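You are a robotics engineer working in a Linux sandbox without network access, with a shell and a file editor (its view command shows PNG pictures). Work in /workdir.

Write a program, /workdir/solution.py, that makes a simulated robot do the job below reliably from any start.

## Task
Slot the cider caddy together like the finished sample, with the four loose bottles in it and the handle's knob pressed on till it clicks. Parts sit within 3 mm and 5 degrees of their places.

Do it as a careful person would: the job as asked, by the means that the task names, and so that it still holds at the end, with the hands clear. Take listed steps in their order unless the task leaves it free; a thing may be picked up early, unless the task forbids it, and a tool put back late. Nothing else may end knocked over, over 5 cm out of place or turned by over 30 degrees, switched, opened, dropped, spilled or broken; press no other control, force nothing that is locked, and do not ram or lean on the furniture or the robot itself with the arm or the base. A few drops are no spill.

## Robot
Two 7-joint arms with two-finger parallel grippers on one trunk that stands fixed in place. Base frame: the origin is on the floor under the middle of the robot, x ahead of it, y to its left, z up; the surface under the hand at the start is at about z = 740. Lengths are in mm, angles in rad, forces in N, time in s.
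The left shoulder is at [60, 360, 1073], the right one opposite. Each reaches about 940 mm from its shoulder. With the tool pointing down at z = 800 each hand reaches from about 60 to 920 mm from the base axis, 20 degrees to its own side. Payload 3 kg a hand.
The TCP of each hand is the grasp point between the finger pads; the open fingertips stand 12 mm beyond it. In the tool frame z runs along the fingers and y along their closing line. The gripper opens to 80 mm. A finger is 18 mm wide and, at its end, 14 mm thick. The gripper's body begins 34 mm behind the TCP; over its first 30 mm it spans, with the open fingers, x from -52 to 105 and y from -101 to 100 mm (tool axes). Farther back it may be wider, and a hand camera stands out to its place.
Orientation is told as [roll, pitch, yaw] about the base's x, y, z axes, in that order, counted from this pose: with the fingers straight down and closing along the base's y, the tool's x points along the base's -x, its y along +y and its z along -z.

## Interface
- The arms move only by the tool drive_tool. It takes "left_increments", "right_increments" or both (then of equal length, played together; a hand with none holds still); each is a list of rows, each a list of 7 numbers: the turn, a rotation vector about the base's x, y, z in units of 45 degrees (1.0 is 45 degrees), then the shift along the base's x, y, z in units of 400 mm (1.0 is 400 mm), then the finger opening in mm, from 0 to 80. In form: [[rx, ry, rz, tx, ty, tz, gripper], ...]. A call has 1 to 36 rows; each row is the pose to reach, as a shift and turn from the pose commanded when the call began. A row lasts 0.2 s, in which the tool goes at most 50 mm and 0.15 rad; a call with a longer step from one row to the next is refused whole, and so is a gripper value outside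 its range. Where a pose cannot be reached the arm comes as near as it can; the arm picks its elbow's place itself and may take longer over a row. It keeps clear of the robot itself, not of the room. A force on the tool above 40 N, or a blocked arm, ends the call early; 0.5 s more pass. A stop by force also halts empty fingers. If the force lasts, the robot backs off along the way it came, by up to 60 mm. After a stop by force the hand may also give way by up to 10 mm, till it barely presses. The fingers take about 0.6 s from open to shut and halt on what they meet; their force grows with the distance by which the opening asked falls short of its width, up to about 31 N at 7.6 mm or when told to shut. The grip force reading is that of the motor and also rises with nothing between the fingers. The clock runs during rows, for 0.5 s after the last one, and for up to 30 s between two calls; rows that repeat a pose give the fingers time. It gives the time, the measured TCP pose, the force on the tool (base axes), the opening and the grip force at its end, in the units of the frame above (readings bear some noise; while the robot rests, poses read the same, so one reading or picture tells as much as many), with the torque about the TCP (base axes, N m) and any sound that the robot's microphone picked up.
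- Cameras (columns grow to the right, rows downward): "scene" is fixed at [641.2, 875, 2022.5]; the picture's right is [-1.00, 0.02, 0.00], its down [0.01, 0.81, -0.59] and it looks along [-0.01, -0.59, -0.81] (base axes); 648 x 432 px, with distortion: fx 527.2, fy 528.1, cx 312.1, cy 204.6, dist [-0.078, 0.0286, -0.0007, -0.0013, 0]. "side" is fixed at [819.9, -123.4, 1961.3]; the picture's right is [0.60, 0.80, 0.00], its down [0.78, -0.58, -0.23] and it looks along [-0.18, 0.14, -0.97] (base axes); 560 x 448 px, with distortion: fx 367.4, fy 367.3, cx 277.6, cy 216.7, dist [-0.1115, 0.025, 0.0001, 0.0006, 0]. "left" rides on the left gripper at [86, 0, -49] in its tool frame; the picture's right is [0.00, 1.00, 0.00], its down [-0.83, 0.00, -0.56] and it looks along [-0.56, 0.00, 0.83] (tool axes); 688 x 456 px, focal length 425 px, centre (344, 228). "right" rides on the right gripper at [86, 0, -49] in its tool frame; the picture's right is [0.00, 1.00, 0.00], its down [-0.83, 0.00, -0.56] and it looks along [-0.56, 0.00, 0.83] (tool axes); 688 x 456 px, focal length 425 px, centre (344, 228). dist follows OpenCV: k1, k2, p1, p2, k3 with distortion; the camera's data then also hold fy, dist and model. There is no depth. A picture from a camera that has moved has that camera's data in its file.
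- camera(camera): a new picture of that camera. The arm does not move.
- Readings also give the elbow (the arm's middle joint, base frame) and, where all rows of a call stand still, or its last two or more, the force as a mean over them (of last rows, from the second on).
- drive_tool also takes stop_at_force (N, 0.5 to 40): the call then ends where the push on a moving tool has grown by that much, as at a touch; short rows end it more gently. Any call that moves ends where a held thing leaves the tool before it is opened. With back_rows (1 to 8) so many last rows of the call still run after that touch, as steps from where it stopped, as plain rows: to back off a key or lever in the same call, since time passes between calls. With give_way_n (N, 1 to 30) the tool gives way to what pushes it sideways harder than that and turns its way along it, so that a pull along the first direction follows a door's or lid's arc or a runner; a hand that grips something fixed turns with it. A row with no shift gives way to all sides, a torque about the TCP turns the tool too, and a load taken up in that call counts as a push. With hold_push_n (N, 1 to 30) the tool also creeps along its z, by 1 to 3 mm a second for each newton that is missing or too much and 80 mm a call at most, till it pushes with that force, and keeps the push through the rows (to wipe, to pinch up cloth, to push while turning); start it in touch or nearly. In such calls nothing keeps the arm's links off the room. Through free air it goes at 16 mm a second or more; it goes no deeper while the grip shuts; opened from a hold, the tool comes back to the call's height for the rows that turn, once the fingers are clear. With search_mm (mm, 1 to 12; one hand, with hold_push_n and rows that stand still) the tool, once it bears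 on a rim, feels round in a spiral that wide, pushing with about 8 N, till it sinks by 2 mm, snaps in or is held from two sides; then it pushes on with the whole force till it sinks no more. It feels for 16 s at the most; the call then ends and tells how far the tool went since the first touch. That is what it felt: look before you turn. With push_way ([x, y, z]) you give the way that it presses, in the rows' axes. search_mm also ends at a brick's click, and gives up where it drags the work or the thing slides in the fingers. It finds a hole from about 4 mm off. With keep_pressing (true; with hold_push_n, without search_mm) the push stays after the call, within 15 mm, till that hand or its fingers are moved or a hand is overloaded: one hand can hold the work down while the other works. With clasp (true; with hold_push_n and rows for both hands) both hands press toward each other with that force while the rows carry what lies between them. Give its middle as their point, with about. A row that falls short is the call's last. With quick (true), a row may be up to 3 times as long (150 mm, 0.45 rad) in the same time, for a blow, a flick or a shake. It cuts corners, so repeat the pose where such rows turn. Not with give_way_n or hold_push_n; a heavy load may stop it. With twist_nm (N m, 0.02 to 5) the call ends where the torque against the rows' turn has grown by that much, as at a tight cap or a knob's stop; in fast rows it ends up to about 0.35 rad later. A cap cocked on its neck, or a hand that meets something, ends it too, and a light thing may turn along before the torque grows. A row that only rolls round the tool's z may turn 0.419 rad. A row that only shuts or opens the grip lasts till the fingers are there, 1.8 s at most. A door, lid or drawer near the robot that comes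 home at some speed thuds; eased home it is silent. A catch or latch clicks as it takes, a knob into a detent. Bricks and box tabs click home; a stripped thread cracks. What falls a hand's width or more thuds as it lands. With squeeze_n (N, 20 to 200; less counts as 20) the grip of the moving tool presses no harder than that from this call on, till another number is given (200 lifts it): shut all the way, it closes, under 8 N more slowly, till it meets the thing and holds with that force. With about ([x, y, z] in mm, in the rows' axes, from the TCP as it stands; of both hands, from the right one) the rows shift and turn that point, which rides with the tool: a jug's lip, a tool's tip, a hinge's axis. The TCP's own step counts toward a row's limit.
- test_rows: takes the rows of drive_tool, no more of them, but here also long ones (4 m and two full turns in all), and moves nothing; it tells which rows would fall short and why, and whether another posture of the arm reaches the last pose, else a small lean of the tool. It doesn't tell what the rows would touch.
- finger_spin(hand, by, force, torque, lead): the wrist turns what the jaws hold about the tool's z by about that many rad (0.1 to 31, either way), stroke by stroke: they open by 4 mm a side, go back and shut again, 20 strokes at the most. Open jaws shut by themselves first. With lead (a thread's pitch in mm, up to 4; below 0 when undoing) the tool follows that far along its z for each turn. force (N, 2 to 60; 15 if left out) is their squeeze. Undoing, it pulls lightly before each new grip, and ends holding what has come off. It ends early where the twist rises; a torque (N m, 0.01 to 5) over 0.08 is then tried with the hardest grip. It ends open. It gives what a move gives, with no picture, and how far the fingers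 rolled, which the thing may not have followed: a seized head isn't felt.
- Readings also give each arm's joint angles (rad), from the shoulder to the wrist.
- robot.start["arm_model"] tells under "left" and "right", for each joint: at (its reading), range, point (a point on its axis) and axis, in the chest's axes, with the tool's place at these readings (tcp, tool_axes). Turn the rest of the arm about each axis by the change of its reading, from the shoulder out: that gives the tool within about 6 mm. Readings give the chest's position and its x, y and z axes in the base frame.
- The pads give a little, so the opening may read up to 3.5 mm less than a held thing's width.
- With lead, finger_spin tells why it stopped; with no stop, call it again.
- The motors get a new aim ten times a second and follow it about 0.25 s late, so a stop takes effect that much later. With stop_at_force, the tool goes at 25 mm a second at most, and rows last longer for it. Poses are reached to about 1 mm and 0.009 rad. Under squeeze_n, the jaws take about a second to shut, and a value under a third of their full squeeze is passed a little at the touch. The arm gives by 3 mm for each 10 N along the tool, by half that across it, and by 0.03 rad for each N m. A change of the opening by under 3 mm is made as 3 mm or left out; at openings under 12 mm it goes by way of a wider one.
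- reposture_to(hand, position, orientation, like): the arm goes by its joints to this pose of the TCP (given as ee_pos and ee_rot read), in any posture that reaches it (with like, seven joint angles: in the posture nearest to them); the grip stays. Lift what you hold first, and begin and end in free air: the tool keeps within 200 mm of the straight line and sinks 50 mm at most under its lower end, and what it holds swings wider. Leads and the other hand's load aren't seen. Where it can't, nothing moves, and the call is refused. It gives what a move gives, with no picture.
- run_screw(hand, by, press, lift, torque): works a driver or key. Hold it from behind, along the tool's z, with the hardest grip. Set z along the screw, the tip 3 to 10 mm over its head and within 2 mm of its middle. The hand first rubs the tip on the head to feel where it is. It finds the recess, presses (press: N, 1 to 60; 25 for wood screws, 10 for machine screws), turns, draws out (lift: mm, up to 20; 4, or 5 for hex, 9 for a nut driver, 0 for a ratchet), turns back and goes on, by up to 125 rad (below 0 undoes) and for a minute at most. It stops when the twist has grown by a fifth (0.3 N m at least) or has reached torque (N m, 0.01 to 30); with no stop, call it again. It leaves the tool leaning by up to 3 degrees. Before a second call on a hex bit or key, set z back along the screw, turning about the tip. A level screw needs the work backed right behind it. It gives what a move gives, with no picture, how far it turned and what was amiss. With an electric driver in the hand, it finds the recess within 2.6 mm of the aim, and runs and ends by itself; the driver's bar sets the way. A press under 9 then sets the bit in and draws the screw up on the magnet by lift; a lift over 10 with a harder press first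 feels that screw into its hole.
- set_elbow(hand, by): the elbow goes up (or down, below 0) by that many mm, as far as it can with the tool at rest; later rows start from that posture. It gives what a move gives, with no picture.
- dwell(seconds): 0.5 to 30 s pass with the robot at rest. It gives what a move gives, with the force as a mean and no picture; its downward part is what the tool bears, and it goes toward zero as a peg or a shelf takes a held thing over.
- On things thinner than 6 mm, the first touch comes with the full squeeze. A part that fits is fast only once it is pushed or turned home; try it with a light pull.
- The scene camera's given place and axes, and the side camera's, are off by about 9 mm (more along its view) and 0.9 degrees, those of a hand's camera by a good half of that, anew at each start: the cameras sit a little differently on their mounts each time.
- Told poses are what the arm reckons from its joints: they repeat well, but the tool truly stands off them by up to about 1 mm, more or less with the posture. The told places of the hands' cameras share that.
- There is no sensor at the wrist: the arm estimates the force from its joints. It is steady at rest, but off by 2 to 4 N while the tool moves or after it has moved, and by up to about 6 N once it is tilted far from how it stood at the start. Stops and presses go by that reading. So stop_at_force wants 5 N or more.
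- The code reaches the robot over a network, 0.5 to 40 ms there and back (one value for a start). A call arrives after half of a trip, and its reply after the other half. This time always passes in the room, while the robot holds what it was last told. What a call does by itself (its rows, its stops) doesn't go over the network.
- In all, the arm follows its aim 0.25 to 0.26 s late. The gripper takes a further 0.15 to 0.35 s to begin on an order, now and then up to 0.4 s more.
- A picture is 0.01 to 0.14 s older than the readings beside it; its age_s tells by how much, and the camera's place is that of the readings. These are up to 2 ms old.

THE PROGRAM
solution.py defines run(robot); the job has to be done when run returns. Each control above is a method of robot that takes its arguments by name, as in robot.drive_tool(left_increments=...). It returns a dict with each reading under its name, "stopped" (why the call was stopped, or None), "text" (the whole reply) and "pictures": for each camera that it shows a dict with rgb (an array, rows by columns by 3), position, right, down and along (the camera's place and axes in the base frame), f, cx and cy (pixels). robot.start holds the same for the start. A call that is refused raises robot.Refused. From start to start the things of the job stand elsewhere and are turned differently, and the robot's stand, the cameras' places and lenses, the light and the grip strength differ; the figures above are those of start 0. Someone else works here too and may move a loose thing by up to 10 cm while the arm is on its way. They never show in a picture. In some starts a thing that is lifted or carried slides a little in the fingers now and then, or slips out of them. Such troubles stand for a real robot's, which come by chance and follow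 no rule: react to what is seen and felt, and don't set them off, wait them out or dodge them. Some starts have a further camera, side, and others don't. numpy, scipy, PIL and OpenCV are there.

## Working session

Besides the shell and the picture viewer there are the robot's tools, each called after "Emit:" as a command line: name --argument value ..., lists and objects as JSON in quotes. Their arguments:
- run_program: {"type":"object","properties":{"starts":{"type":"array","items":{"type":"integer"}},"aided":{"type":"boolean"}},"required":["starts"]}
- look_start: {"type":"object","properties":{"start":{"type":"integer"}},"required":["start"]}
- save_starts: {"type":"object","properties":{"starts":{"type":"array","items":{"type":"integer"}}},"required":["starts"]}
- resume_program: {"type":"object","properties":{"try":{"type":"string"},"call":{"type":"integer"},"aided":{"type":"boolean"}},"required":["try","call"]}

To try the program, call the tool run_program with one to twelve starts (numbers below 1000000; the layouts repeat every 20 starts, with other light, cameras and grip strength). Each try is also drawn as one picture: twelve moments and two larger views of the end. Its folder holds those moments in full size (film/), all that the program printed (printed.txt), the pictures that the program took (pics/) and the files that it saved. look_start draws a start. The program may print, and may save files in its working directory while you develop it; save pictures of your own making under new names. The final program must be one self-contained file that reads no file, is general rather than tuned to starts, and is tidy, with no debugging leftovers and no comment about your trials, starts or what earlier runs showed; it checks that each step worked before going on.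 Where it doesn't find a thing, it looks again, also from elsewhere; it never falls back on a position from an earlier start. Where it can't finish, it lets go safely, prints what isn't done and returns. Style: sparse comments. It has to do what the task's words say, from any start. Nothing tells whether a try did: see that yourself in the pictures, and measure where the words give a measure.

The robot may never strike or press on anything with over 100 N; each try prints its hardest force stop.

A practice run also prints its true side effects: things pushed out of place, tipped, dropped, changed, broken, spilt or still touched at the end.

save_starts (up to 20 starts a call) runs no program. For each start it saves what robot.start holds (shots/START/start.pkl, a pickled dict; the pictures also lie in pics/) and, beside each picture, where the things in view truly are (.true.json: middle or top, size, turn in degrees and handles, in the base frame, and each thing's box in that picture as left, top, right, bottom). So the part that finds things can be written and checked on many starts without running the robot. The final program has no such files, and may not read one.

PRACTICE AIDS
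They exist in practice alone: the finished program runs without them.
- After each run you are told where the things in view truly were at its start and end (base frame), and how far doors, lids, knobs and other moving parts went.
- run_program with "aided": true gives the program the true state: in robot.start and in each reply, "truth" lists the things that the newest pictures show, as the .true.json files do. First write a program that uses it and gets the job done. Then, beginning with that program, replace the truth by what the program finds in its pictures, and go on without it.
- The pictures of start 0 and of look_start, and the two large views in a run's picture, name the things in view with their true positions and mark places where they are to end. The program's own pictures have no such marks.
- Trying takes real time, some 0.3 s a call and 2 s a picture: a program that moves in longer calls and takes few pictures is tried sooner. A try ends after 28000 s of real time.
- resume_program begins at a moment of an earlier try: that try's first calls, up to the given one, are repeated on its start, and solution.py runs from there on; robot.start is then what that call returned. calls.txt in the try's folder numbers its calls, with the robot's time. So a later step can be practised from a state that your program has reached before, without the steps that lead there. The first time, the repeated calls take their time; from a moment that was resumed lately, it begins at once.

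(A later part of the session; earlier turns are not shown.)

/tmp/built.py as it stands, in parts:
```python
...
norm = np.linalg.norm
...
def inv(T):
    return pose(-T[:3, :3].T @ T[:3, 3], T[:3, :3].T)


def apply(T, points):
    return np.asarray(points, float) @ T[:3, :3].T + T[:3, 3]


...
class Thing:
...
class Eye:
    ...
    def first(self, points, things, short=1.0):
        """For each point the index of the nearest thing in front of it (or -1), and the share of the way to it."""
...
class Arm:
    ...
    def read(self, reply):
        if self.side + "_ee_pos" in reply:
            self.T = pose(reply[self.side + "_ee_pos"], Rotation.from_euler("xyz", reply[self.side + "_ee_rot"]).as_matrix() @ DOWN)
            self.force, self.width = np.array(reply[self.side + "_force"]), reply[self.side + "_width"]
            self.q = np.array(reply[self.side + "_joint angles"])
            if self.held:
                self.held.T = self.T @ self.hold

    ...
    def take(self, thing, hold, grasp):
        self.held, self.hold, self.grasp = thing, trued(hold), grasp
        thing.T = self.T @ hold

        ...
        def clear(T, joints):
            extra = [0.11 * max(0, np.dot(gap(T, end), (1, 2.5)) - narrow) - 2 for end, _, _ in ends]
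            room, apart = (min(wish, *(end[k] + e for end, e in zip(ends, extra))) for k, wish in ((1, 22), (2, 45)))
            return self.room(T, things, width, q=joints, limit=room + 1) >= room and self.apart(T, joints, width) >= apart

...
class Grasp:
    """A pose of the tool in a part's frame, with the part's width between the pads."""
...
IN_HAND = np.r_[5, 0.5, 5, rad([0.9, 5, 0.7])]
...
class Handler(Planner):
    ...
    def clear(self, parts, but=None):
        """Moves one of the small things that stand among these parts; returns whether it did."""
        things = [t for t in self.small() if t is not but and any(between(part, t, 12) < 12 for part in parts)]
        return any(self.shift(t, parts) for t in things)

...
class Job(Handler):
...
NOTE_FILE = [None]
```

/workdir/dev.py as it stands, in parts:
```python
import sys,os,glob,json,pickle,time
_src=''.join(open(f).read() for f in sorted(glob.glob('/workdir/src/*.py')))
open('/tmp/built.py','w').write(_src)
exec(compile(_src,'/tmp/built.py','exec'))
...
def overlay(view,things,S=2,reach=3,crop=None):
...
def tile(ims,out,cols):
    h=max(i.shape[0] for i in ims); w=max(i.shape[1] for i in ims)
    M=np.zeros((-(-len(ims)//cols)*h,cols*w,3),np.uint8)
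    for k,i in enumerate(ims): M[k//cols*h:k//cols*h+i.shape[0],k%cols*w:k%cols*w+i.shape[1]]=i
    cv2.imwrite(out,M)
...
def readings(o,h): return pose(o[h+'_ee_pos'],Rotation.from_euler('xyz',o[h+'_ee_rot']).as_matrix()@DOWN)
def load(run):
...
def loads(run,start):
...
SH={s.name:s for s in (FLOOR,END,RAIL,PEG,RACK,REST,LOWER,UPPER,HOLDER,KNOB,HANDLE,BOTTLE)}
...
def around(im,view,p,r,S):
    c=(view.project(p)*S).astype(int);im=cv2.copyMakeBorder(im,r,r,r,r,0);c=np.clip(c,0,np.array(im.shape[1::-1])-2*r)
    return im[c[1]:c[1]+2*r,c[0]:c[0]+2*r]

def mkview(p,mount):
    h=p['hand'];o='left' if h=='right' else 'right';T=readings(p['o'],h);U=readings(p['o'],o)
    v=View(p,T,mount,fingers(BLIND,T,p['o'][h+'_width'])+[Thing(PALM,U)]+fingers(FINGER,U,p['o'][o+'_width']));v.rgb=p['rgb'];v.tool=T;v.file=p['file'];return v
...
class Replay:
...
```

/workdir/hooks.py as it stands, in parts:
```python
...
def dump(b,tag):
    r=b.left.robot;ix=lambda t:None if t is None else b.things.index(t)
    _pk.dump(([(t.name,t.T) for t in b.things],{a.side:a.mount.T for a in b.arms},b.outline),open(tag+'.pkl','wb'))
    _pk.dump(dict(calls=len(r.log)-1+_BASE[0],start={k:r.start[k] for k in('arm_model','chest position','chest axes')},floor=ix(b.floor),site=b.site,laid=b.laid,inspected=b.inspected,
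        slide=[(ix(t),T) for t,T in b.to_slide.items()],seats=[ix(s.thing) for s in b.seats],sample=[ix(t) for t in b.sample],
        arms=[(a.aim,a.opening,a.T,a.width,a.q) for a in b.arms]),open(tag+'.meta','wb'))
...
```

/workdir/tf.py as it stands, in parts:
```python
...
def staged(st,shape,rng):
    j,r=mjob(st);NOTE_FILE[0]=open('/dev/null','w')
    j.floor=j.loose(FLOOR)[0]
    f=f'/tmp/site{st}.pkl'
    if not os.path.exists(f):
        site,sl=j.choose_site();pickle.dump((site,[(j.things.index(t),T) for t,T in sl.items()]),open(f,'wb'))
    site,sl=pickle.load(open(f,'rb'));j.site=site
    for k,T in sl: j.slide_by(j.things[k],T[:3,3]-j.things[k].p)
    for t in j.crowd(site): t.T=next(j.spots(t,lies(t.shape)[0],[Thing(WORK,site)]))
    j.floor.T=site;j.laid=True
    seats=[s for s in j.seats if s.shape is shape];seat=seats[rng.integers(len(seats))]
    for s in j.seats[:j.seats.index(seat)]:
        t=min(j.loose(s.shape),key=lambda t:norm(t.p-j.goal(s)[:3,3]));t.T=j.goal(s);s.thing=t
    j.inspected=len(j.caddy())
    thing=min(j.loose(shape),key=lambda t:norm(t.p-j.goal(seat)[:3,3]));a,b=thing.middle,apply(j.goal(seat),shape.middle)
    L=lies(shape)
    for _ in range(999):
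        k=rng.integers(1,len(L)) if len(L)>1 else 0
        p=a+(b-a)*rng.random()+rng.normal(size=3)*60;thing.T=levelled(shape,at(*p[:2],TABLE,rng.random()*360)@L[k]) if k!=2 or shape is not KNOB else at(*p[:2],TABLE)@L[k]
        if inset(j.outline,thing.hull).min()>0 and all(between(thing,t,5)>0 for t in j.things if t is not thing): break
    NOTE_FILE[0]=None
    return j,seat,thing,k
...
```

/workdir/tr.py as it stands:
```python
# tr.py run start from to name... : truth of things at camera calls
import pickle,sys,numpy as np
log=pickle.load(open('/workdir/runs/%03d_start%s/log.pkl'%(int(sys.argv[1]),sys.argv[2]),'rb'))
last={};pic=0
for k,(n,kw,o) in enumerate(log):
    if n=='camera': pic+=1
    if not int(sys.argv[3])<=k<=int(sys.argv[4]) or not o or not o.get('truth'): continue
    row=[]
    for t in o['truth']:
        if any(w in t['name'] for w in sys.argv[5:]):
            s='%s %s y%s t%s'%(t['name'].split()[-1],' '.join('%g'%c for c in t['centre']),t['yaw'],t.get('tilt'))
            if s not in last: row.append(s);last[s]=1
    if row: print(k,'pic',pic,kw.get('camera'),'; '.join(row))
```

```bash
cd /workdir && cat src/c_vision.py; cat td.py; sed -n 70,125p dev.py
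```

```text
# ---------------------------------------------------------------- seeing

class Thing:
    def __init__(self, shape, T):
        self.shape, self.T = shape, T

    @property
    def name(self):
        return self.shape.name

    @property
    def p(self):
        return self.T[:3, 3]

    @property
    def middle(self):
        return apply(self.T, self.shape.middle)

    @property
    def hull(self):
        return apply(self.T, self.shape.hull)

    @property
    def lowest(self):
        return self.hull[:, 2].min()

    def distance(self, points):
        return self.shape.distance(apply(inv(self.T), points))


def fingers(shape, tool, width):
    return [Thing(shape, tool @ at(yaw=yaw) @ at(y=width / 2)) for yaw in (0, 180)]


class Mount:
    """How a camera truly sits against its told place."""

    def __init__(self):
        self.T = np.eye(4)


class Eye:
    """A hand's camera with the tool at some pose; hands are the parts of the robot that it may see."""

    def __init__(self, tool, mount, hands):
        self.told, self.mount, self.slack, self.hands = tool @ LENS, mount, np.eye(4), hands
        self.f, self.centre, self.size = np.array([425.0, 425.0]), np.array([343.5, 227.5]), np.array([688, 456])

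    @property
    def T(self):
        return self.told @ self.mount.T @ self.slack

    def project(self, points):
        q = apply(inv(self.T), points)
        return q[..., :2] / np.maximum(q[..., 2:], 1.0) * self.f + self.centre

    def rays(self, pixels):
        flat = (np.asarray(pixels, float) - self.centre) / self.f
        return np.concatenate([flat, np.ones_like(flat[..., :1])], -1) @ self.T[:3, :3].T

    def inside(self, pixels, rim=2):
        return np.all((pixels > rim) & (pixels < self.size - 1 - rim), -1)

    def faces(self, thing):
        q = apply(inv(self.T), thing.middle)
        return np.all(np.abs(q[:2]) < (q[2] + 2 * thing.shape.radius) * self.size / 2 / self.f + thing.shape.radius)

    def cover(self, things, grow=0):
        """The pixels that these things take up."""
        mask = np.zeros(self.size[::-1], np.uint8)
        for thing in things:
            corners = apply(thing.T, thing.shape.corners)
            pixels = self.project(corners)
            if ((corners - self.T[:3, 3]) @ self.T[:3, 2]).min() > 10 and self.inside(pixels, -100).any():
                for patch in np.split(np.round(pixels).astype(np.int32), thing.shape.cuts):
                    cv2.fillPoly(mask, [patch], 1)
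        return cv2.dilate(mask, np.ones((2 * grow + 1, 2 * grow + 1), np.uint8)) > 0

    def first(self, points, things, short=1.0):
        """For each point the index of the nearest thing in front of it (or -1), and the share of the way to it."""
        eye = self.T[:3, 3]
        best, index = np.ones(len(points)), np.full(len(points), -1)
        length = norm(points - eye, axis=1)
        ways = (points - eye) / length[:, None]
        for k, thing in enumerate(things):
            to = thing.middle - eye
            near = np.flatnonzero((norm(np.cross(ways, to), axis=1) < thing.shape.radius) & (ways @ to - thing.shape.radius < length))
            if len(near):
                back = inv(thing.T)
                t = thing.shape.entry(apply(back, eye), apply(back, points[near]), short)
                closer = t < best[near]
                best[near[closer]], index[near[closer]] = t[closer], k
        return index, best


class View(Eye):
    def __init__(self, picture, tool, mount, hands):
        axes = Rotation.from_matrix(np.array([picture["right"], picture["down"], picture["along"]]).T).as_matrix()
        super().__init__(pose(tool[:3, 3], axes @ LENS[:3, :3].T), mount, hands)
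        smooth = cv2.GaussianBlur(picture["rgb"].astype(np.float32), (0, 0), 0.6)
        self.smooth = (smooth * 256).astype(np.uint16)
        self.classes = [(layer * 255).astype(np.uint8) for layer in np.moveaxis(classify(smooth), -1, 0)]
        self.f = np.array([picture["f"], picture.get("fy", picture["f"])])
        self.centre = np.array([picture["cx"], picture["cy"]]) - 0.5
        self.size = np.array(smooth.shape[1::-1])

    def shade(self, colour):
        return self.classes[colour] / np.float32(255)


def sample(image, pixels):
    flat = pixels.reshape(-1, 2).astype(np.float32)
    padded = np.resize(flat, (-(-len(flat) // 256), 256, 2))
    values = cv2.remap(image, padded, None, cv2.INTER_LINEAR, borderMode=cv2.BORDER_REPLICATE)
    return values.reshape(padded.size // 2, -1)[:len(flat)].reshape(*pixels.shape[:-1], -1)


class Edges:
    """The edge points of a thing that a view should show, and where the picture has them."""

    def __init__(self, view, thing, others, reach):
        shape, self.view, self.thing = thing.shape, view, thing
        eye = apply(inv(thing.T), view.T[:3, 3])
        ways = unit(eye - shape.points)
        face1, face2 = np.sum(ways * shape.n1, 1), np.sum(ways * shape.n2, 1)
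        rim = (face1 > 0) != (face2 > 0)
        world = apply(thing.T, shape.points)
        pixels = view.project(world)
        ahead = (world - view.T[:3, 3]) @ view.T[:3, 2] > 30
        index = np.flatnonzero((rim | (shape.crease & (np.minimum(face1, face2) > 0.1))) & ahead & view.inside(pixels, 4))
        if len(index):
            lifted = shape.points[index] + 0.4 * unit(shape.n1[index] + shape.n2[index])
            index = index[view.first(apply(thing.T, lifted), [thing] + others + view.hands)[0] < 0]
        along = view.project(apply(thing.T, shape.points[index] + 0.5 * shape.tangents[index])) - pixels[index]
        keep = norm(along, axis=1) > 0.1
        index, along = index[keep], unit(along[keep])
        self.index, self.points, self.count = index, shape.points[index], len(index)
        self.rim = rim[index]
        if not self.count:
            self.normals, self.targets, self.weights = np.zeros((0, 2)), np.zeros((0, 2)), np.zeros(0)
            return
        pixels, normals = pixels[index], along[:, ::-1] * [1, -1]
        outward = view.project(apply(thing.T, self.points + 0.5 * (shape.n1 + shape.n2)[index])) - pixels
        normals *= np.where(np.sum(outward * normals, 1) < 0, -1, 1)[:, None]
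        self.normals = normals
        self.match(pixels, along, shape.colours[index], reach)

    def match(self, pixels, along, colours, reach):
        offsets = np.arange(-reach - 3, reach + 3.1, 0.5)
        line = pixels[:, None] + offsets[:, None] * self.normals[:, None]
        profile = np.mean([sample(self.view.smooth, line + k * along[:, None]) for k in (-1.5, 0, 1.5)], 0) / 256
        rows = np.arange(self.count)
        own = sum(sample(self.view.classes[c], line)[..., 0] / 255 * (colours == c)[:, None] for c in set(colours))
        slope = norm(profile[:, 2:] - profile[:, :-2], axis=2)
        level = np.sqrt(profile[:, 6:-6].mean(2) / 128 + 0.15)
        left, here, right = slope[:, 4:-6], slope[:, 5:-5], slope[:, 6:-4]
        inner, outer = np.maximum(own[:, 1:-11], own[:, 3:-9]), own[:, 11:-1]
        likely = np.where(self.rim[:, None], (self.thing.shape.sheen + inner) * (1.3 - outer), 0.03 + np.minimum(inner, outer))
        strength = np.minimum(here / level, 25) * likely * ((here >= left) & (here > right))
        offsets = offsets[6:-6]
        pick = np.argmax(strength * np.exp(-0.5 * (offsets / (0.7 * reach)) ** 2), 1)
        a, b, c = left[rows, pick], here[rows, pick], right[rows, pick]
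        offset = offsets[pick] + 0.25 * np.clip((a - c) / np.minimum(a - 2 * b + c, -1e-6), -1, 1)
        self.targets = pixels + offset[:, None] * self.normals
        self.weights = np.clip((strength[rows, pick] - 2.0) / 8, 0, 1) * np.where(self.rim, 1.0, 0.5)

    def residuals(self):
        return np.sum((self.view.project(apply(self.thing.T, self.points)) - self.targets) * self.normals, 1)

    def slopes(self):
        """How the residuals change with a step of the thing and with a step of the camera."""
        to_camera = inv(self.view.T) @ self.thing.T
        q = apply(to_camera, self.points)
        n = self.normals * self.view.f
        g = np.c_[n, -np.sum(n * q[:, :2], 1) / q[:, 2]] / q[:, 2:]
        local = g @ to_camera[:3, :3]
        return np.c_[local, np.cross(self.points, local)], -np.c_[g, np.cross(q, g)]


def spread(shift, tilt=None, z=None, yaw=None):
    degrees = [tilt, tilt, tilt if yaw is None else yaw]
    return np.r_[shift, shift, shift if z is None else z, rad(degrees)]


def carried(A):
    """Turns a small step of a frame into the step of a frame that stands at A in it."""
    R = A[:3, :3].T
    return np.block([[R, -R @ np.cross(np.eye(3), A[:3, 3])], [np.zeros((3, 3)), R]])


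def fit(free, views, others=(), reaches=(8, 5, 3, 2), groups=(), mounts=(), slack=None):
    """Moves the things in free (thing: spread of its pose) till their edges lie on those of the views.

    A group (things, frame, spread) also moves as one; slack (view: spread) lets single pictures shift.
    Returns for each thing the share of its outline that was found and the number of outline points.
    """
    spreads = {**free, **{mount: spread(6, 0.6, 9) for mount in mounts}, **(slack or {}), **{k: g[2] for k, g in enumerate(groups)}}
    for view in slack or ():
        view.slack = np.eye(4)
    place = {owner: slice(6 * k, 6 * k + 6) for k, owner in enumerate(spreads)}
    stiffness = np.concatenate(list(spreads.values())) ** -2.0
    total = np.zeros(len(stiffness))
    links = {thing: [(thing, np.eye(6))] + [(k, carried(inv(frame) @ thing.T))
                                            for k, (members, frame, _) in enumerate(groups) if thing in members] for thing in free}
    scene = list(free) + [o for o in others if o not in free]
    for reach in reaches:
        sets = [Edges(view, thing, [o for o in scene if o is not thing], reach) for view in views for thing in free if view.faces(thing)]
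        sets = [e for e in sets if e.count]
        for scale in (0.5 * reach, 0.3 * reach, max(0.15 * reach, 0.5)):
            H, b = np.diag(stiffness), stiffness * total
            for e in sets:
                r = e.residuals()
                w = e.weights / (1 + (r / scale) ** 2) ** 2 / max(scale, 1.0) ** 2 * min(1.0, 100 / e.count)
                by_thing, by_camera = e.slopes()
                parts = [(place[owner], by_thing @ A) for owner, A in links[e.thing]]
                parts += [(place[owner], by_camera) for owner in (e.view.mount, e.view) if owner in place]
                for i, Ji in parts:
                    b[i] += Ji.T @ (w * r)
                    for j, Jj in parts:
                        H[i, j] += Ji.T @ (w[:, None] * Jj)
            step = -np.linalg.solve(H, b)
            total += step
            for k, (members, frame, _) in enumerate(groups):
                change = nudged(frame, step[place[k]]) @ inv(frame)
                for thing in members:
                    thing.T = trued(change @ thing.T)
            for owner in (*free, *mounts):
                owner.T = nudged(owner.T, step[place[owner]])
            for view in slack or ():
                view.slack = nudged(view.slack, step[place[view]])
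    quality = {}
    for thing in free:
        found = [((np.abs(e.residuals()) < 1.2) & (e.weights > 0.1))[e.rim] for e in sets if e.thing is thing]
        found = np.concatenate(found) if found else np.zeros(0)
        quality[thing] = (found.mean() if len(found) else 0.0, len(found))
    return quality
# td.py rundirs : slip-out statistics
import pickle,sys,glob,numpy as np
for d in sys.argv[1:]:
    try: log=pickle.load(open(d+'/log.pkl','rb'))
    except Exception: continue
    last=None;grip={};n=0;out=[]
    for k,(c,kw,o) in enumerate(log):
        if not o or 'left_ee_pos' not in o: continue
        for h in('left','right'):
            r=kw.get(h+'_increments') if c=='drive_tool' else None
            if r and r[-1][6]==0 and h not in grip and o[h+'_width']>3: grip[h]=(k,o['time_s'],np.array(o[h+'_ee_pos']),o[h+'_width']);n+=1
            elif h in grip and (o[h+'_width']<grip[h][3]-5 or 'held thing left' in o['text']):
                g=grip.pop(h);p=np.array(o[h+'_ee_pos']);out.append(f"  call {k} {h} pick#{n} w={g[3]} dt={o['time_s']-g[1]:.1f} moved={np.round(p-g[2])} z={p[2]-740:.0f} stopped={o['stopped']} heard={o.get('heard')}")
            elif h in grip and r and r[-1][6]>0: grip.pop(h)
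        last=o
    print(d,'picks',n,'t',last and last['time_s']);print('\n'.join(out))
    sd=np.sqrt(np.diag(np.linalg.inv(H)))
    print('==',shape.name)
    for k,i in sorted(keys.items(),key=lambda x:str(x[0])):
        if abs(d[i])>thr and sd[i]<1/np.sqrt(minw): print('  ',k,'%+.2f +-%.2f'%(d[i],sd[i]*.5))
def readings(o,h): return pose(o[h+'_ee_pos'],Rotation.from_euler('xyz',o[h+'_ee_rot']).as_matrix()@DOWN)
def load(run):
    d=glob.glob(f'/workdir/runs/{run:03d}_*')[0];log=pickle.load(open(d+'/log.pkl','rb'))
    files=[f for f in sorted(glob.glob(d+'/pics/*.png'),key=lambda f:int(os.path.basename(f).split('_')[0])) if '/000_' not in f];out=[];k=0
    for n,kw,o in log:
        if o and 'left_ee_pos' in o: last=o
        if n=='camera':
            h=kw['camera'];p=dict(o['pictures'][h]);p['rgb']=cv2.imread(files[k])[...,::-1].copy();p['file']=os.path.basename(files[k]);k+=1
            p['hand']=h;p['o']=last;p['truth']=o.get('truth');out.append(p)
    return log,out
def loads(run,start):
    d=glob.glob(f'/workdir/runs/{run:03d}_start{start}')[0];log=pickle.load(open(d+'/log.pkl','rb'))
    files=[f for f in sorted(glob.glob(d+'/pics/*.png'),key=lambda f:int(os.path.basename(f).split('_')[0])) if '/000_' not in f];out=[];k=0
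    for n,kw,o in log:
        if o and 'left_ee_pos' in o: last=o
        if n=='camera':
            h=kw['camera'];p=dict(o['pictures'][h]);p['rgb']=cv2.imread(files[k])[...,::-1].copy();p['file']=os.path.basename(files[k]);k+=1
            p['hand']=h;p['o']=last;p['truth']=o.get('truth');out.append(p)
    return log,out
def survey(s):
    log,pics=loads(5 if s<3 else 6,s);m={'left':Mount(),'right':Mount()}
    return [mkview(p,m[p['hand']]) for p in pics],m,pics
PAL=np.array([(128,128,128),(130,200,240),(255,80,0),(0,200,0),(20,40,140),(0,255,255)],np.float32)
def paint(c):
    c=np.stack(c,-1)/255;return np.clip((c@PAL)/np.maximum(c.sum(2,keepdims=True),1),0,255).astype(np.uint8)
SH={s.name:s for s in (FLOOR,END,RAIL,PEG,RACK,REST,LOWER,UPPER,HOLDER,KNOB,HANDLE,BOTTLE)}
def solved(s):
    vs,m,pics=survey(s);th,ms,sl=pickle.load(open('/workdir/res.pkl','rb'))[s]
    for h in m: m[h].T=ms[h]
    for v,a in zip(vs,sl): v.slack=a
    return vs,m,[Thing(SH[n],T) for n,T in th]
def around(im,view,p,r,S):
    c=(view.project(p)*S).astype(int);im=cv2.copyMakeBorder(im,r,r,r,r,0);c=np.clip(c,0,np.array(im.shape[1::-1])-2*r)
    return im[c[1]:c[1]+2*r,c[0]:c[0]+2*r]

def mkview(p,mount):
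    h=p['hand'];o='left' if h=='right' else 'right';T=readings(p['o'],h);U=readings(p['o'],o)
    v=View(p,T,mount,fingers(BLIND,T,p['o'][h+'_width'])+[Thing(PALM,U)]+fingers(FINGER,U,p['o'][o+'_width']));v.rgb=p['rgb'];v.tool=T;v.file=p['file'];return v
class End(BaseException): pass
class Replay:
    class Refused(Exception): pass
    def __init__(s,run,start,stop=None):
        s.log,pics=loads(run,start);s.pics=iter(pics);s.k=0;s.start=s.log[0][2];s.stop=stop;s.file=None
    def __getattr__(s,n):
        def f(**kw):
            s.k+=1
            if s.k>=len(s.log) or s.k==s.stop: raise End(f'log ends at {s.k}')
            m,_,o=s.log[s.k]
            if m!=n: raise End(f'diverged at {s.k}: {n} vs {m}')
            if o is None: raise s.Refused('x')
            if n=='camera':
                p=next(s.pics);s.file=p['file'];return {'pictures':{kw['camera']:p}}
```

```bash
cd /workdir && cat > ts.py <<'EOF'
# ts.py rundirs: true slide of held things in the tool frame
from dev import *
for d in sys.argv[1:]:
    if not os.path.exists(d+'/log.pkl'): continue
    log=pickle.load(open(d+'/log.pkl','rb'));cur={};out=[]
    for k,(n,kw,o) in enumerate(log):
        if not o or 'left_width' not in o or not o.get('truth'): continue
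        for h in('left','right'):
            T=readings(o,h);held=o[h+'_gripper_force']>15 and o[h+'_width']>3
            if held and h not in cur:
                t=min(o['truth'],key=lambda t:norm(np.array(t['centre'])-T[:3,3])-{'caddy end':85,'caddy handle':80,'caddy floor':75,'pear cider bottle':50}.get(t['name'],20));cur[h]=[t['name'],apply(inv(T),np.array(t['centre'],float)),[],k]
            elif held:
                c=[apply(inv(T),np.array(t['centre'],float))-cur[h][1] for t in o['truth'] if t['name']==cur[h][0]]
                if c: cur[h][2].append(min(c,key=norm))
            elif h in cur:
                nm,_,L,k0=cur.pop(h)
                if len(L)>3:
                    L=np.array(L);L=L[norm(L,axis=1)<40];m=np.median(L[len(L)//3:],0) if len(L) else np.zeros(3)
                    out.append('%s%s'%(nm.split()[-1][:3],'' if norm(m)<1.6 else '@%d'%k0+str(np.round(m,1))))
    print(d[5:],*out)
EOF
python3 ts.py runs/01[1-9]_* runs/021_*
```

```text
011_start3
012_start0 kno bot flo div@162[ 2.1 -0.9  0.4] div end end
012_start13 flo@100[-0.8 -1.2  1. ] div div@154[-0.3 -1.9 -0. ] end@190[ 0.6 -0.4  7. ]
012_start14 flo div div end end peg@268[2.1 0.9 0.1] peg peg rai rai bot bot bot bot@556[ 1.3 -1.2  0.1] han
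012_start3 peg flo div div end@215[ 0.  -0.2  2.2] end
013_start14 kno
014_start13
015_start1 peg kno flo@151[0.7 0.5 1.4] div div end end end end peg bot peg rai rai bot end@607[ 2.5  1.1 -0. ] bot end bot end@769[ 4.3  1.1 -1. ] bot han@847[  2.    0.7 -21.9]
015_start14 flo div div end@216[-0.1  0.3  3.2] end peg peg@361[-4.6 -0.8 -0.4] rai rai
016_start1 kno peg bot
016_start14 peg bot end peg bot end bot
016_start22 kno peg bot end bot end bot
016_start3 kno peg bot end@80[0.  0.3 2.5] bot end@138[ 0.4 -0.3  1.9] bot
016_start45 kno peg bot end bot end bot
016_start66 kno peg bot end peg bot end bot
017_start1 han han han han kno
018_start1 han end end kno kno
019_start1 end@28[-5.6 -0.9  3.5] han kno kno@146[ 0.4 -1.3 -1. ]
021_start0 kno bot flo div@176[ 1.6 -0.4 -0.2] div end end peg peg bot peg rai rai bot bot bot bot han kno@721[-1.3 -0.6 -2. ]
021_start13 peg flo@139[-0.6 -0.9  1.6] div div@200[2.  1.6 0.3] end
021_start17 flo div div end end peg peg bot peg peg peg rai rai bot bot bot bot end@819[-3.2  0.2  2.8] end@860[2.7 0.7 3.4]
021_start2 peg flo@125[ 2.  -0.8  4.6] div div end end bot bot peg@332[ 1.7 -0.9  1.1] peg rai rai bot bot bot bot han kno
021_start4 peg flo div div end end peg peg peg rai rai bot bot bot bot@599[1.3 1.6 0.8] han kno@695[-0.9  0.6 -1.3]
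021_start7 peg kno flo div@171[-1.3 -1.3 -0.2] div end end bot peg peg peg peg peg peg peg rai rai bot bot bot bot han kno
```

```bash
cd /workdir && python3 td.py runs/01[1-9]_* runs/021_* | grep -v "^$" | cut -c1-170; python3 tr.py 12 13 190 205 end | cut -c1-150;  python3 tr.py 15 14 361 385 peg | cut -c1-150; python3 tr.py 15 14 216 230 end | cut -c1-150
```

```text
runs/011_start3 picks 1 t 172.2
  call 101 left pick#1 w=20.0 dt=1.6 moved=[ 0.  1. 37.] z=82 stopped=stopped in row 7 (left hand): the held thing left the tool; the commanded pose is now the measured o
runs/012_start0 picks 7 t 482.0
runs/012_start13 picks 5 t 377.1
runs/012_start14 picks 15 t 982.1
runs/012_start3 picks 6 t 453.2
runs/013_start14 picks 1 t 1064.1
runs/014_start13 picks 2 t 49.5
runs/015_start1 picks 23 t 1905.6
  call 1004 left pick#23 w=26.6 dt=154.1 moved=[138. 104. 176.] z=205 stopped=stopped in row 13 (left hand): the held thing left the tool; the commanded pose is now the m
runs/015_start14 picks 11 t 800.5
  call 104 right pick#1 w=26.6 dt=14.5 moved=[  14. -307.   49.] z=66 stopped=stopped in row 35 (right hand): the held thing left the tool; the commanded pose is now the 
  call 314 left pick#7 w=25.2 dt=13.2 moved=[ 54. 257. 183.] z=228 stopped=stopped in row 21 (left hand): the held thing left the tool; the commanded pose is now the meas
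runs/016_start1 picks 4 t 215.3
runs/016_start14 picks 8 t 435.0
  call 18 right pick#1 w=26.9 dt=11.8 moved=[-21.  -6. 290.] z=310 stopped=stopped in row 14 (right hand): the held thing left the tool; the commanded pose is now the mea
runs/016_start22 picks 7 t 402.9
  call 45 right pick#2 w=25.5 dt=37.5 moved=[ 0.  0. 50.] z=96 stopped=stopped in row 11 (right hand): the held thing left the tool; the commanded pose is now the measure
  call 85 right pick#4 w=11.7 dt=34.3 moved=[-21.  -1. 284.] z=490 stopped=stopped in row 14 (right hand): the held thing left the tool; the commanded pose is now the mea
runs/016_start3 picks 8 t 439.5
  call 104 right pick#5 w=26.0 dt=1.7 moved=[ 0. -0. 38.] z=83 stopped=stopped in row 7 (right hand): the held thing left the tool; the commanded pose is now the measured
runs/016_start45 picks 7 t 398.3
  call 42 right pick#2 w=20.0 dt=24.8 moved=[-68.   9. 290.] z=336 stopped=stopped in row 4 (right hand): the held thing left the tool; the commanded pose is now the meas
runs/016_start66 picks 8 t 480.2
runs/017_start1 picks 7 t 1770.9
runs/018_start1 picks 6 t 1794.0
runs/019_start1 picks 4 t 1652.1
runs/021_start0 picks 19 t 1306.0
runs/021_start13 picks 6 t 437.5
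runs/021_start17 picks 20 t 1342.7
runs/021_start2 picks 18 t 1205.5
runs/021_start4 picks 17 t 1268.8
runs/021_start7 picks 23 t 1724.8
190 pic 45 None end 704 316 849 y10.0 t0; end 734 -185 849 y-5.0 t0
191 pic 45 None end 703 316 889 y10.0 t0
193 pic 45 None end 613 138 854 y0.0 t0
194 pic 45 None end 613 138 855 y0.0 t0
198 pic 47 None end 611 136 860 y0.0 t0
199 pic 47 None end 611 136 861 y0.0 t0
203 pic 49 None end 611 129 847 y0.0 t0
361 pic 94 None peg 460 44 750 y-173.0 t90; peg 445 -68 766 y-101.0 t1
362 pic 94 None peg 444 -68 806 y-101.0 t1
364 pic 94 None peg 507 84 977 y46.0 t4
365 pic 94 None peg 589 135 809 y-179.0 t4
367 pic 94 None peg 589 136 809 y-179.0 t4
368 pic 94 None peg 589 135 808 y-179.0 t4
371 pic 96 None peg 589 136 811 y-179.0 t4
372 pic 96 None peg 589 136 811 y-179.0 t3
375 pic 98 None peg 590 136 811 y-179.0 t5
376 pic 98 None peg 590 136 813 y-179.0 t5
377 pic 98 None peg 589 137 811 y-179.0 t5
380 pic 100 None peg 589 137 812 y-179.0 t6
382 pic 100 None peg 589 137 811 y-179.0 t6
383 pic 100 None peg 590 123 801 y-179.0 t6
216 pic 59 None end 673 381 849 y7.0 t0; end 732 -300 849 y2.0 t0
217 pic 59 None end 673 381 889 y7.0 t0
219 pic 59 None end 591 163 880 y0.0 t0
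221 pic 59 None end 591 162 880 y0.0 t0
224 pic 61 None end 590 162 883 y0.0 t0
229 pic 63 None end 590 159 847 y0.0 t0
```

```bash
cd /workdir && cat > ts.py <<'EOF'
# ts.py rundirs: true slide of held things in the tool frame, jumps between consecutive calls in free air
from dev import *
for d in sys.argv[1:]:
    if not os.path.exists(d+'/log.pkl'): continue
    log=pickle.load(open(d+'/log.pkl','rb'));cur={};out=[]
    for k,(n,kw,o) in enumerate(log):
        if not o or 'left_width' not in o or not o.get('truth'): continue
        for h in('left','right'):
            T=readings(o,h);held=o[h+'_gripper_force']>15 and o[h+'_width']>3
            if held and h not in cur:
                t=min(o['truth'],key=lambda t:norm(np.array(t['centre'])-T[:3,3])-{'caddy end':85,'caddy handle':80,'caddy floor':75,'pear cider bottle':50}.get(t['name'],20));cur[h]=[t['name'],apply(inv(T),np.array(t['centre'],float)),t['tilt'],k]
            elif held:
                c=[(apply(inv(T),np.array(t['centre'],float))-cur[h][1],t) for t in o['truth'] if t['name']==cur[h][0]]
                if not c: continue
                m,t=min(c,key=lambda c:norm(c[0]))
                if norm(m)<40:
                    if norm(m)>2.3 and 'stop_at_force' not in kw: out.append('%s@%d+%d %s world%s t%d>%d'%(t['name'].split()[-1][:3],cur[h][3],k-cur[h][3],np.round(m,1),np.round(T[:3,:3]@m,1),cur[h][2],t['tilt']))
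                    cur[h][1]=cur[h][1]+m;cur[h][2]=t['tilt']
            elif h in cur: cur.pop(h)
    if out: print(d[5:],*out,sep='\n   ')
EOF
python3 ts.py runs/01[1-9]_* runs/021_*
```

```text
012_start13
   end@190+3 [-0.6 -0.2  8.2] world[ 0.6 -0.2 -8.2] t0>0
   end@230+3 [ 2.8 -0.1 -1.3] world[-2.8 -0.1  1.3] t0>1
015_start1
   end@632+5 [-3.  -0.5 -0.7] world[-1.  -2.9  0.9] t0>0
   end@769+5 [ 3.6  0.7 -1.2] world[-1.3 -3.5  1.2] t0>0
   han@847+40 [ 0.6  0.3 -2.7] world[0.3 0.3 2.7] t90>89
   han@847+44 [ 0.4 -0.4 -2.7] world[-0.4  0.2  2.7] t89>89
   han@847+63 [ 0.6  0.  -2.6] world[0.  0.  2.6] t89>89
   han@847+68 [ 0.6  0.1 -2.6] world[ 0.1 -0.1  2.7] t89>89
   han@847+98 [ 0.5  0.9 -2.6] world[ 0.8 -0.4  2.7] t89>88
   han@847+102 [ 2.   0.2 -3.8] world[0.2 0.6 4.3] t87>87
   han@847+107 [ 2.  -0.6 -3.7] world[-0.6  0.4  4.1] t86>87
   han@847+108 [ 1.2  0.6 -2. ] world[0.6 0.1 2.3] t87>86
   han@847+118 [ 1.3  0.9 -1.8] world[0.9 0.1 2.2] t87>88
   han@847+123 [ 1.8  0.4 -4. ] world[ 0.3 -0.4  4.4] t88>87
   han@847+128 [ 0.9  0.8 -2.3] world[ 0.7 -0.6  2.4] t87>88
   han@847+154 [ 1.9  0.1 -2.8] world[ 0.1 -0.1  3.4] t89>87
015_start14
   end@216+3 [-0.3  0.4  2.9] world[ 0.3  0.4 -2.9] t0>0
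   peg@361+3 [-4.   0.7  0.6] world[ 1.4 -0.4 -3.8] t1>4
016_start22
   end@75+9 [ 0.2 -0.1  5. ] world[-0.2 -0.1 -5. ] t0>0
016_start3
   end@138+9 [ 0.1 -0.8  2.8] world[-0.1 -0.8 -2.8] t0>0
017_start1
   end@29+5 [-3.3 -0.2 -0.8] world[-0.8 -3.2  0.9] t0>0
   end@67+5 [-3.4 -1.3 -0.7] world[-1.9 -3.1  0.8] t0>0
018_start1
   end@30+5 [-5.4 -0.4  3.7] world[-1.4 -5.3 -3.6] t0>0
   kno@219+95 [ 1.6  0.2 -4.1] world[-0.9 -4.3  0.1] t90>90
019_start1
   end@28+5 [-5.6 -0.2  3.6] world[-1.1 -5.4 -3.6] t0>0
021_start0
   kno@721+45 [-0.1 -0.8 -3.2] world[-0.8 -3.2 -0.1] t90>90
021_start17
   end@819+5 [-3.1  0.2  2.4] world[-1.1  2.9 -2.4] t0>0
   end@860+5 [3.  1.1 2.8] world[-1.  -3.6 -2. ] t0>0
021_start2
   flo@125+3 [ 2.  -0.2  4.7] world[-0.1 -2.  -4.7] t0>3
```

```bash
cd /workdir && cat > rw.py <<'EOF'
# rw.py run start : replay with the src of that run, dump the state at each watch with a held thing
import sys,glob,os
run,st=int(sys.argv[1]),int(sys.argv[2])
src=open('/workdir/dev.py').read().replace("/workdir/src/*.py",f"/workdir/src_{run:03d}/*.py").replace('/tmp/built.py',f'/tmp/built{st}.py');exec(src)
r=Replay(run,st);NOTE_FILE[0]=open('/dev/null','w');D=[];cnt=[0];first={}
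_snap=Arm.snap
def sn(a):
    v=_snap(a);v.pic=cnt[0];cnt[0]+=1;return v
Arm.snap=sn
_take=Arm.take
def tk(a,t,hold,g): _take(a,t,hold,g);first[a]=(a.hold,r.k)
Arm.take=tk
_w=Handler.watch
def w(b,arm,views,extra=None,caddy=True,play=IN_HAND):
    ix=b.things.index
    d=dict(call=r.k,side=arm.side,pics=[v.pic for v in views],things=[(t.name,t.T) for t in b.things],mounts={a.side:a.mount.T for a in b.arms},caddy=caddy,play=play,
      floor=ix(b.floor),seats=[s.thing and ix(s.thing) for s in b.seats],held=arm.held and ix(arm.held),hold=arm.hold,first=first.get(arm),T=arm.T,extra={ix(t):s for t,s in (extra or {}).items()},grasp=arm.grasp and (arm.grasp.T,arm.grasp.width))
    D.append(d);return _w(b,arm,views,extra,caddy,play)
Handler.watch=w
try: run_(r) if 0 else globals()['run'](r) if callable(globals()['run']) else None
except End as e: print(e)
pickle.dump(D,open(f'/workdir/ws/{sys.argv[1]}_{st}.pkl','wb'));print(st,len(D),r.k,len(r.log))
EOF
mkdir -p ws; sed -i 's/^r=Replay(run,st)/r=Replay(int(sys.argv[1]),st)/' rw.py; (for s in 7 0 2; do python3 rw.py 21 $s; done > /tmp/a.txt 2>&1 & for s in 17 4 13; do python3 rw.py 21 $s; done > /tmp/b.txt 2>&1; wait); cat /tmp/a.txt /tmp/b.txt
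```

```text
Still running in the background as job /tmp/bash_jobs.1000/b64051528062 (pid 10541).
```

```bash
cd /workdir && cat /tmp/a.txt /tmp/b.txt; cat > wv.py <<'EOF'
from dev import *
_P={}
def pics_of(run,st):
    if (run,st) not in _P: _P.clear();_P[run,st]=loads(run,st)
    return _P[run,st]
def state(run,st,d,blind=True):
    log,pics=pics_of(run,st)
    class R: start=log[0][2]
    b=Job(R);b.things+=[Thing(SH[n],T) for n,T in d['things']];b.floor=b.things[d['floor']];b.sample=b.things[1:16]
    for s,k in zip(b.seats,d['seats']): s.thing=None if k is None else b.things[k]
    for a in b.arms: a.mount.T=d['mounts'][a.side];a.read(pics[d['pics'][0]]['o'])
    arm=getattr(b,d['side'])
    if d['held'] is not None: arm.take(b.things[d['held']],d['first'][0] if blind else d['hold'],Grasp(*d['grasp']))
    views=[mkview(pics[k],getattr(b,pics[k]['hand']).mount) for k in d['pics']]
    return b,arm,views
if __name__=='__main__':
    run,st=int(sys.argv[1]),int(sys.argv[2]);D=pickle.load(open(f'ws/{run}_{st}.pkl','rb'));ims=[]
    for c in map(int,sys.argv[3:]):
        d=next(d for d in D if d['call']>=c);b,arm,views=state(run,st,d);print(d['call'],d['pics'])
        for v in views:
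            im=overlay(v,[arm.held]+b.things,S=2);ims.append(around(im,v,arm.held.middle,300,2))
    tile(ims,'v/a.png',2)
EOF
python3 wv.py 21 7 482 492
```

```text
Setback: no clear way for the left arm.
Setback: no clear way for the left arm.
Setback: the peg does not go in.
Setback: the peg does not go in.
Setback: the peg has shifted in the fingers.
The knob clicked home.
7 134 1223 1224
The knob clicked home.
0 76 813 814
The knob clicked home.
2 69 757 758
Setback: the peg does not go in.
Setback: the peg has shifted in the fingers.
Cannot go on: no way to bring the handle to its place.
Not done: one handle is not in the caddy.
Not done: one knob is not in the caddy.
Not done: the knob has not clicked home.
17 97 894 895
Setback: the left arm was stopped: out of reach.
The knob clicked home.
4 66 785 786
Cannot go on: no way to bring the end to its place.
Not done: one end is not in the caddy.
Not done: one peg is not in the caddy.
Not done: one peg is not in the caddy.
Not done: one rail is not in the caddy.
Not done: one rail is not in the caddy.
Not done: one bottle is not in the caddy.
Not done: one bottle is not in the caddy.
Not done: one bottle is not in the caddy.
Not done: one bottle is not in the caddy.
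Not done: one handle is not in the caddy.
Not done: one knob is not in the caddy.
Not done: the knob has not clicked home.
13 14 260 261
482 [112, 113]
493 [116, 117]
```

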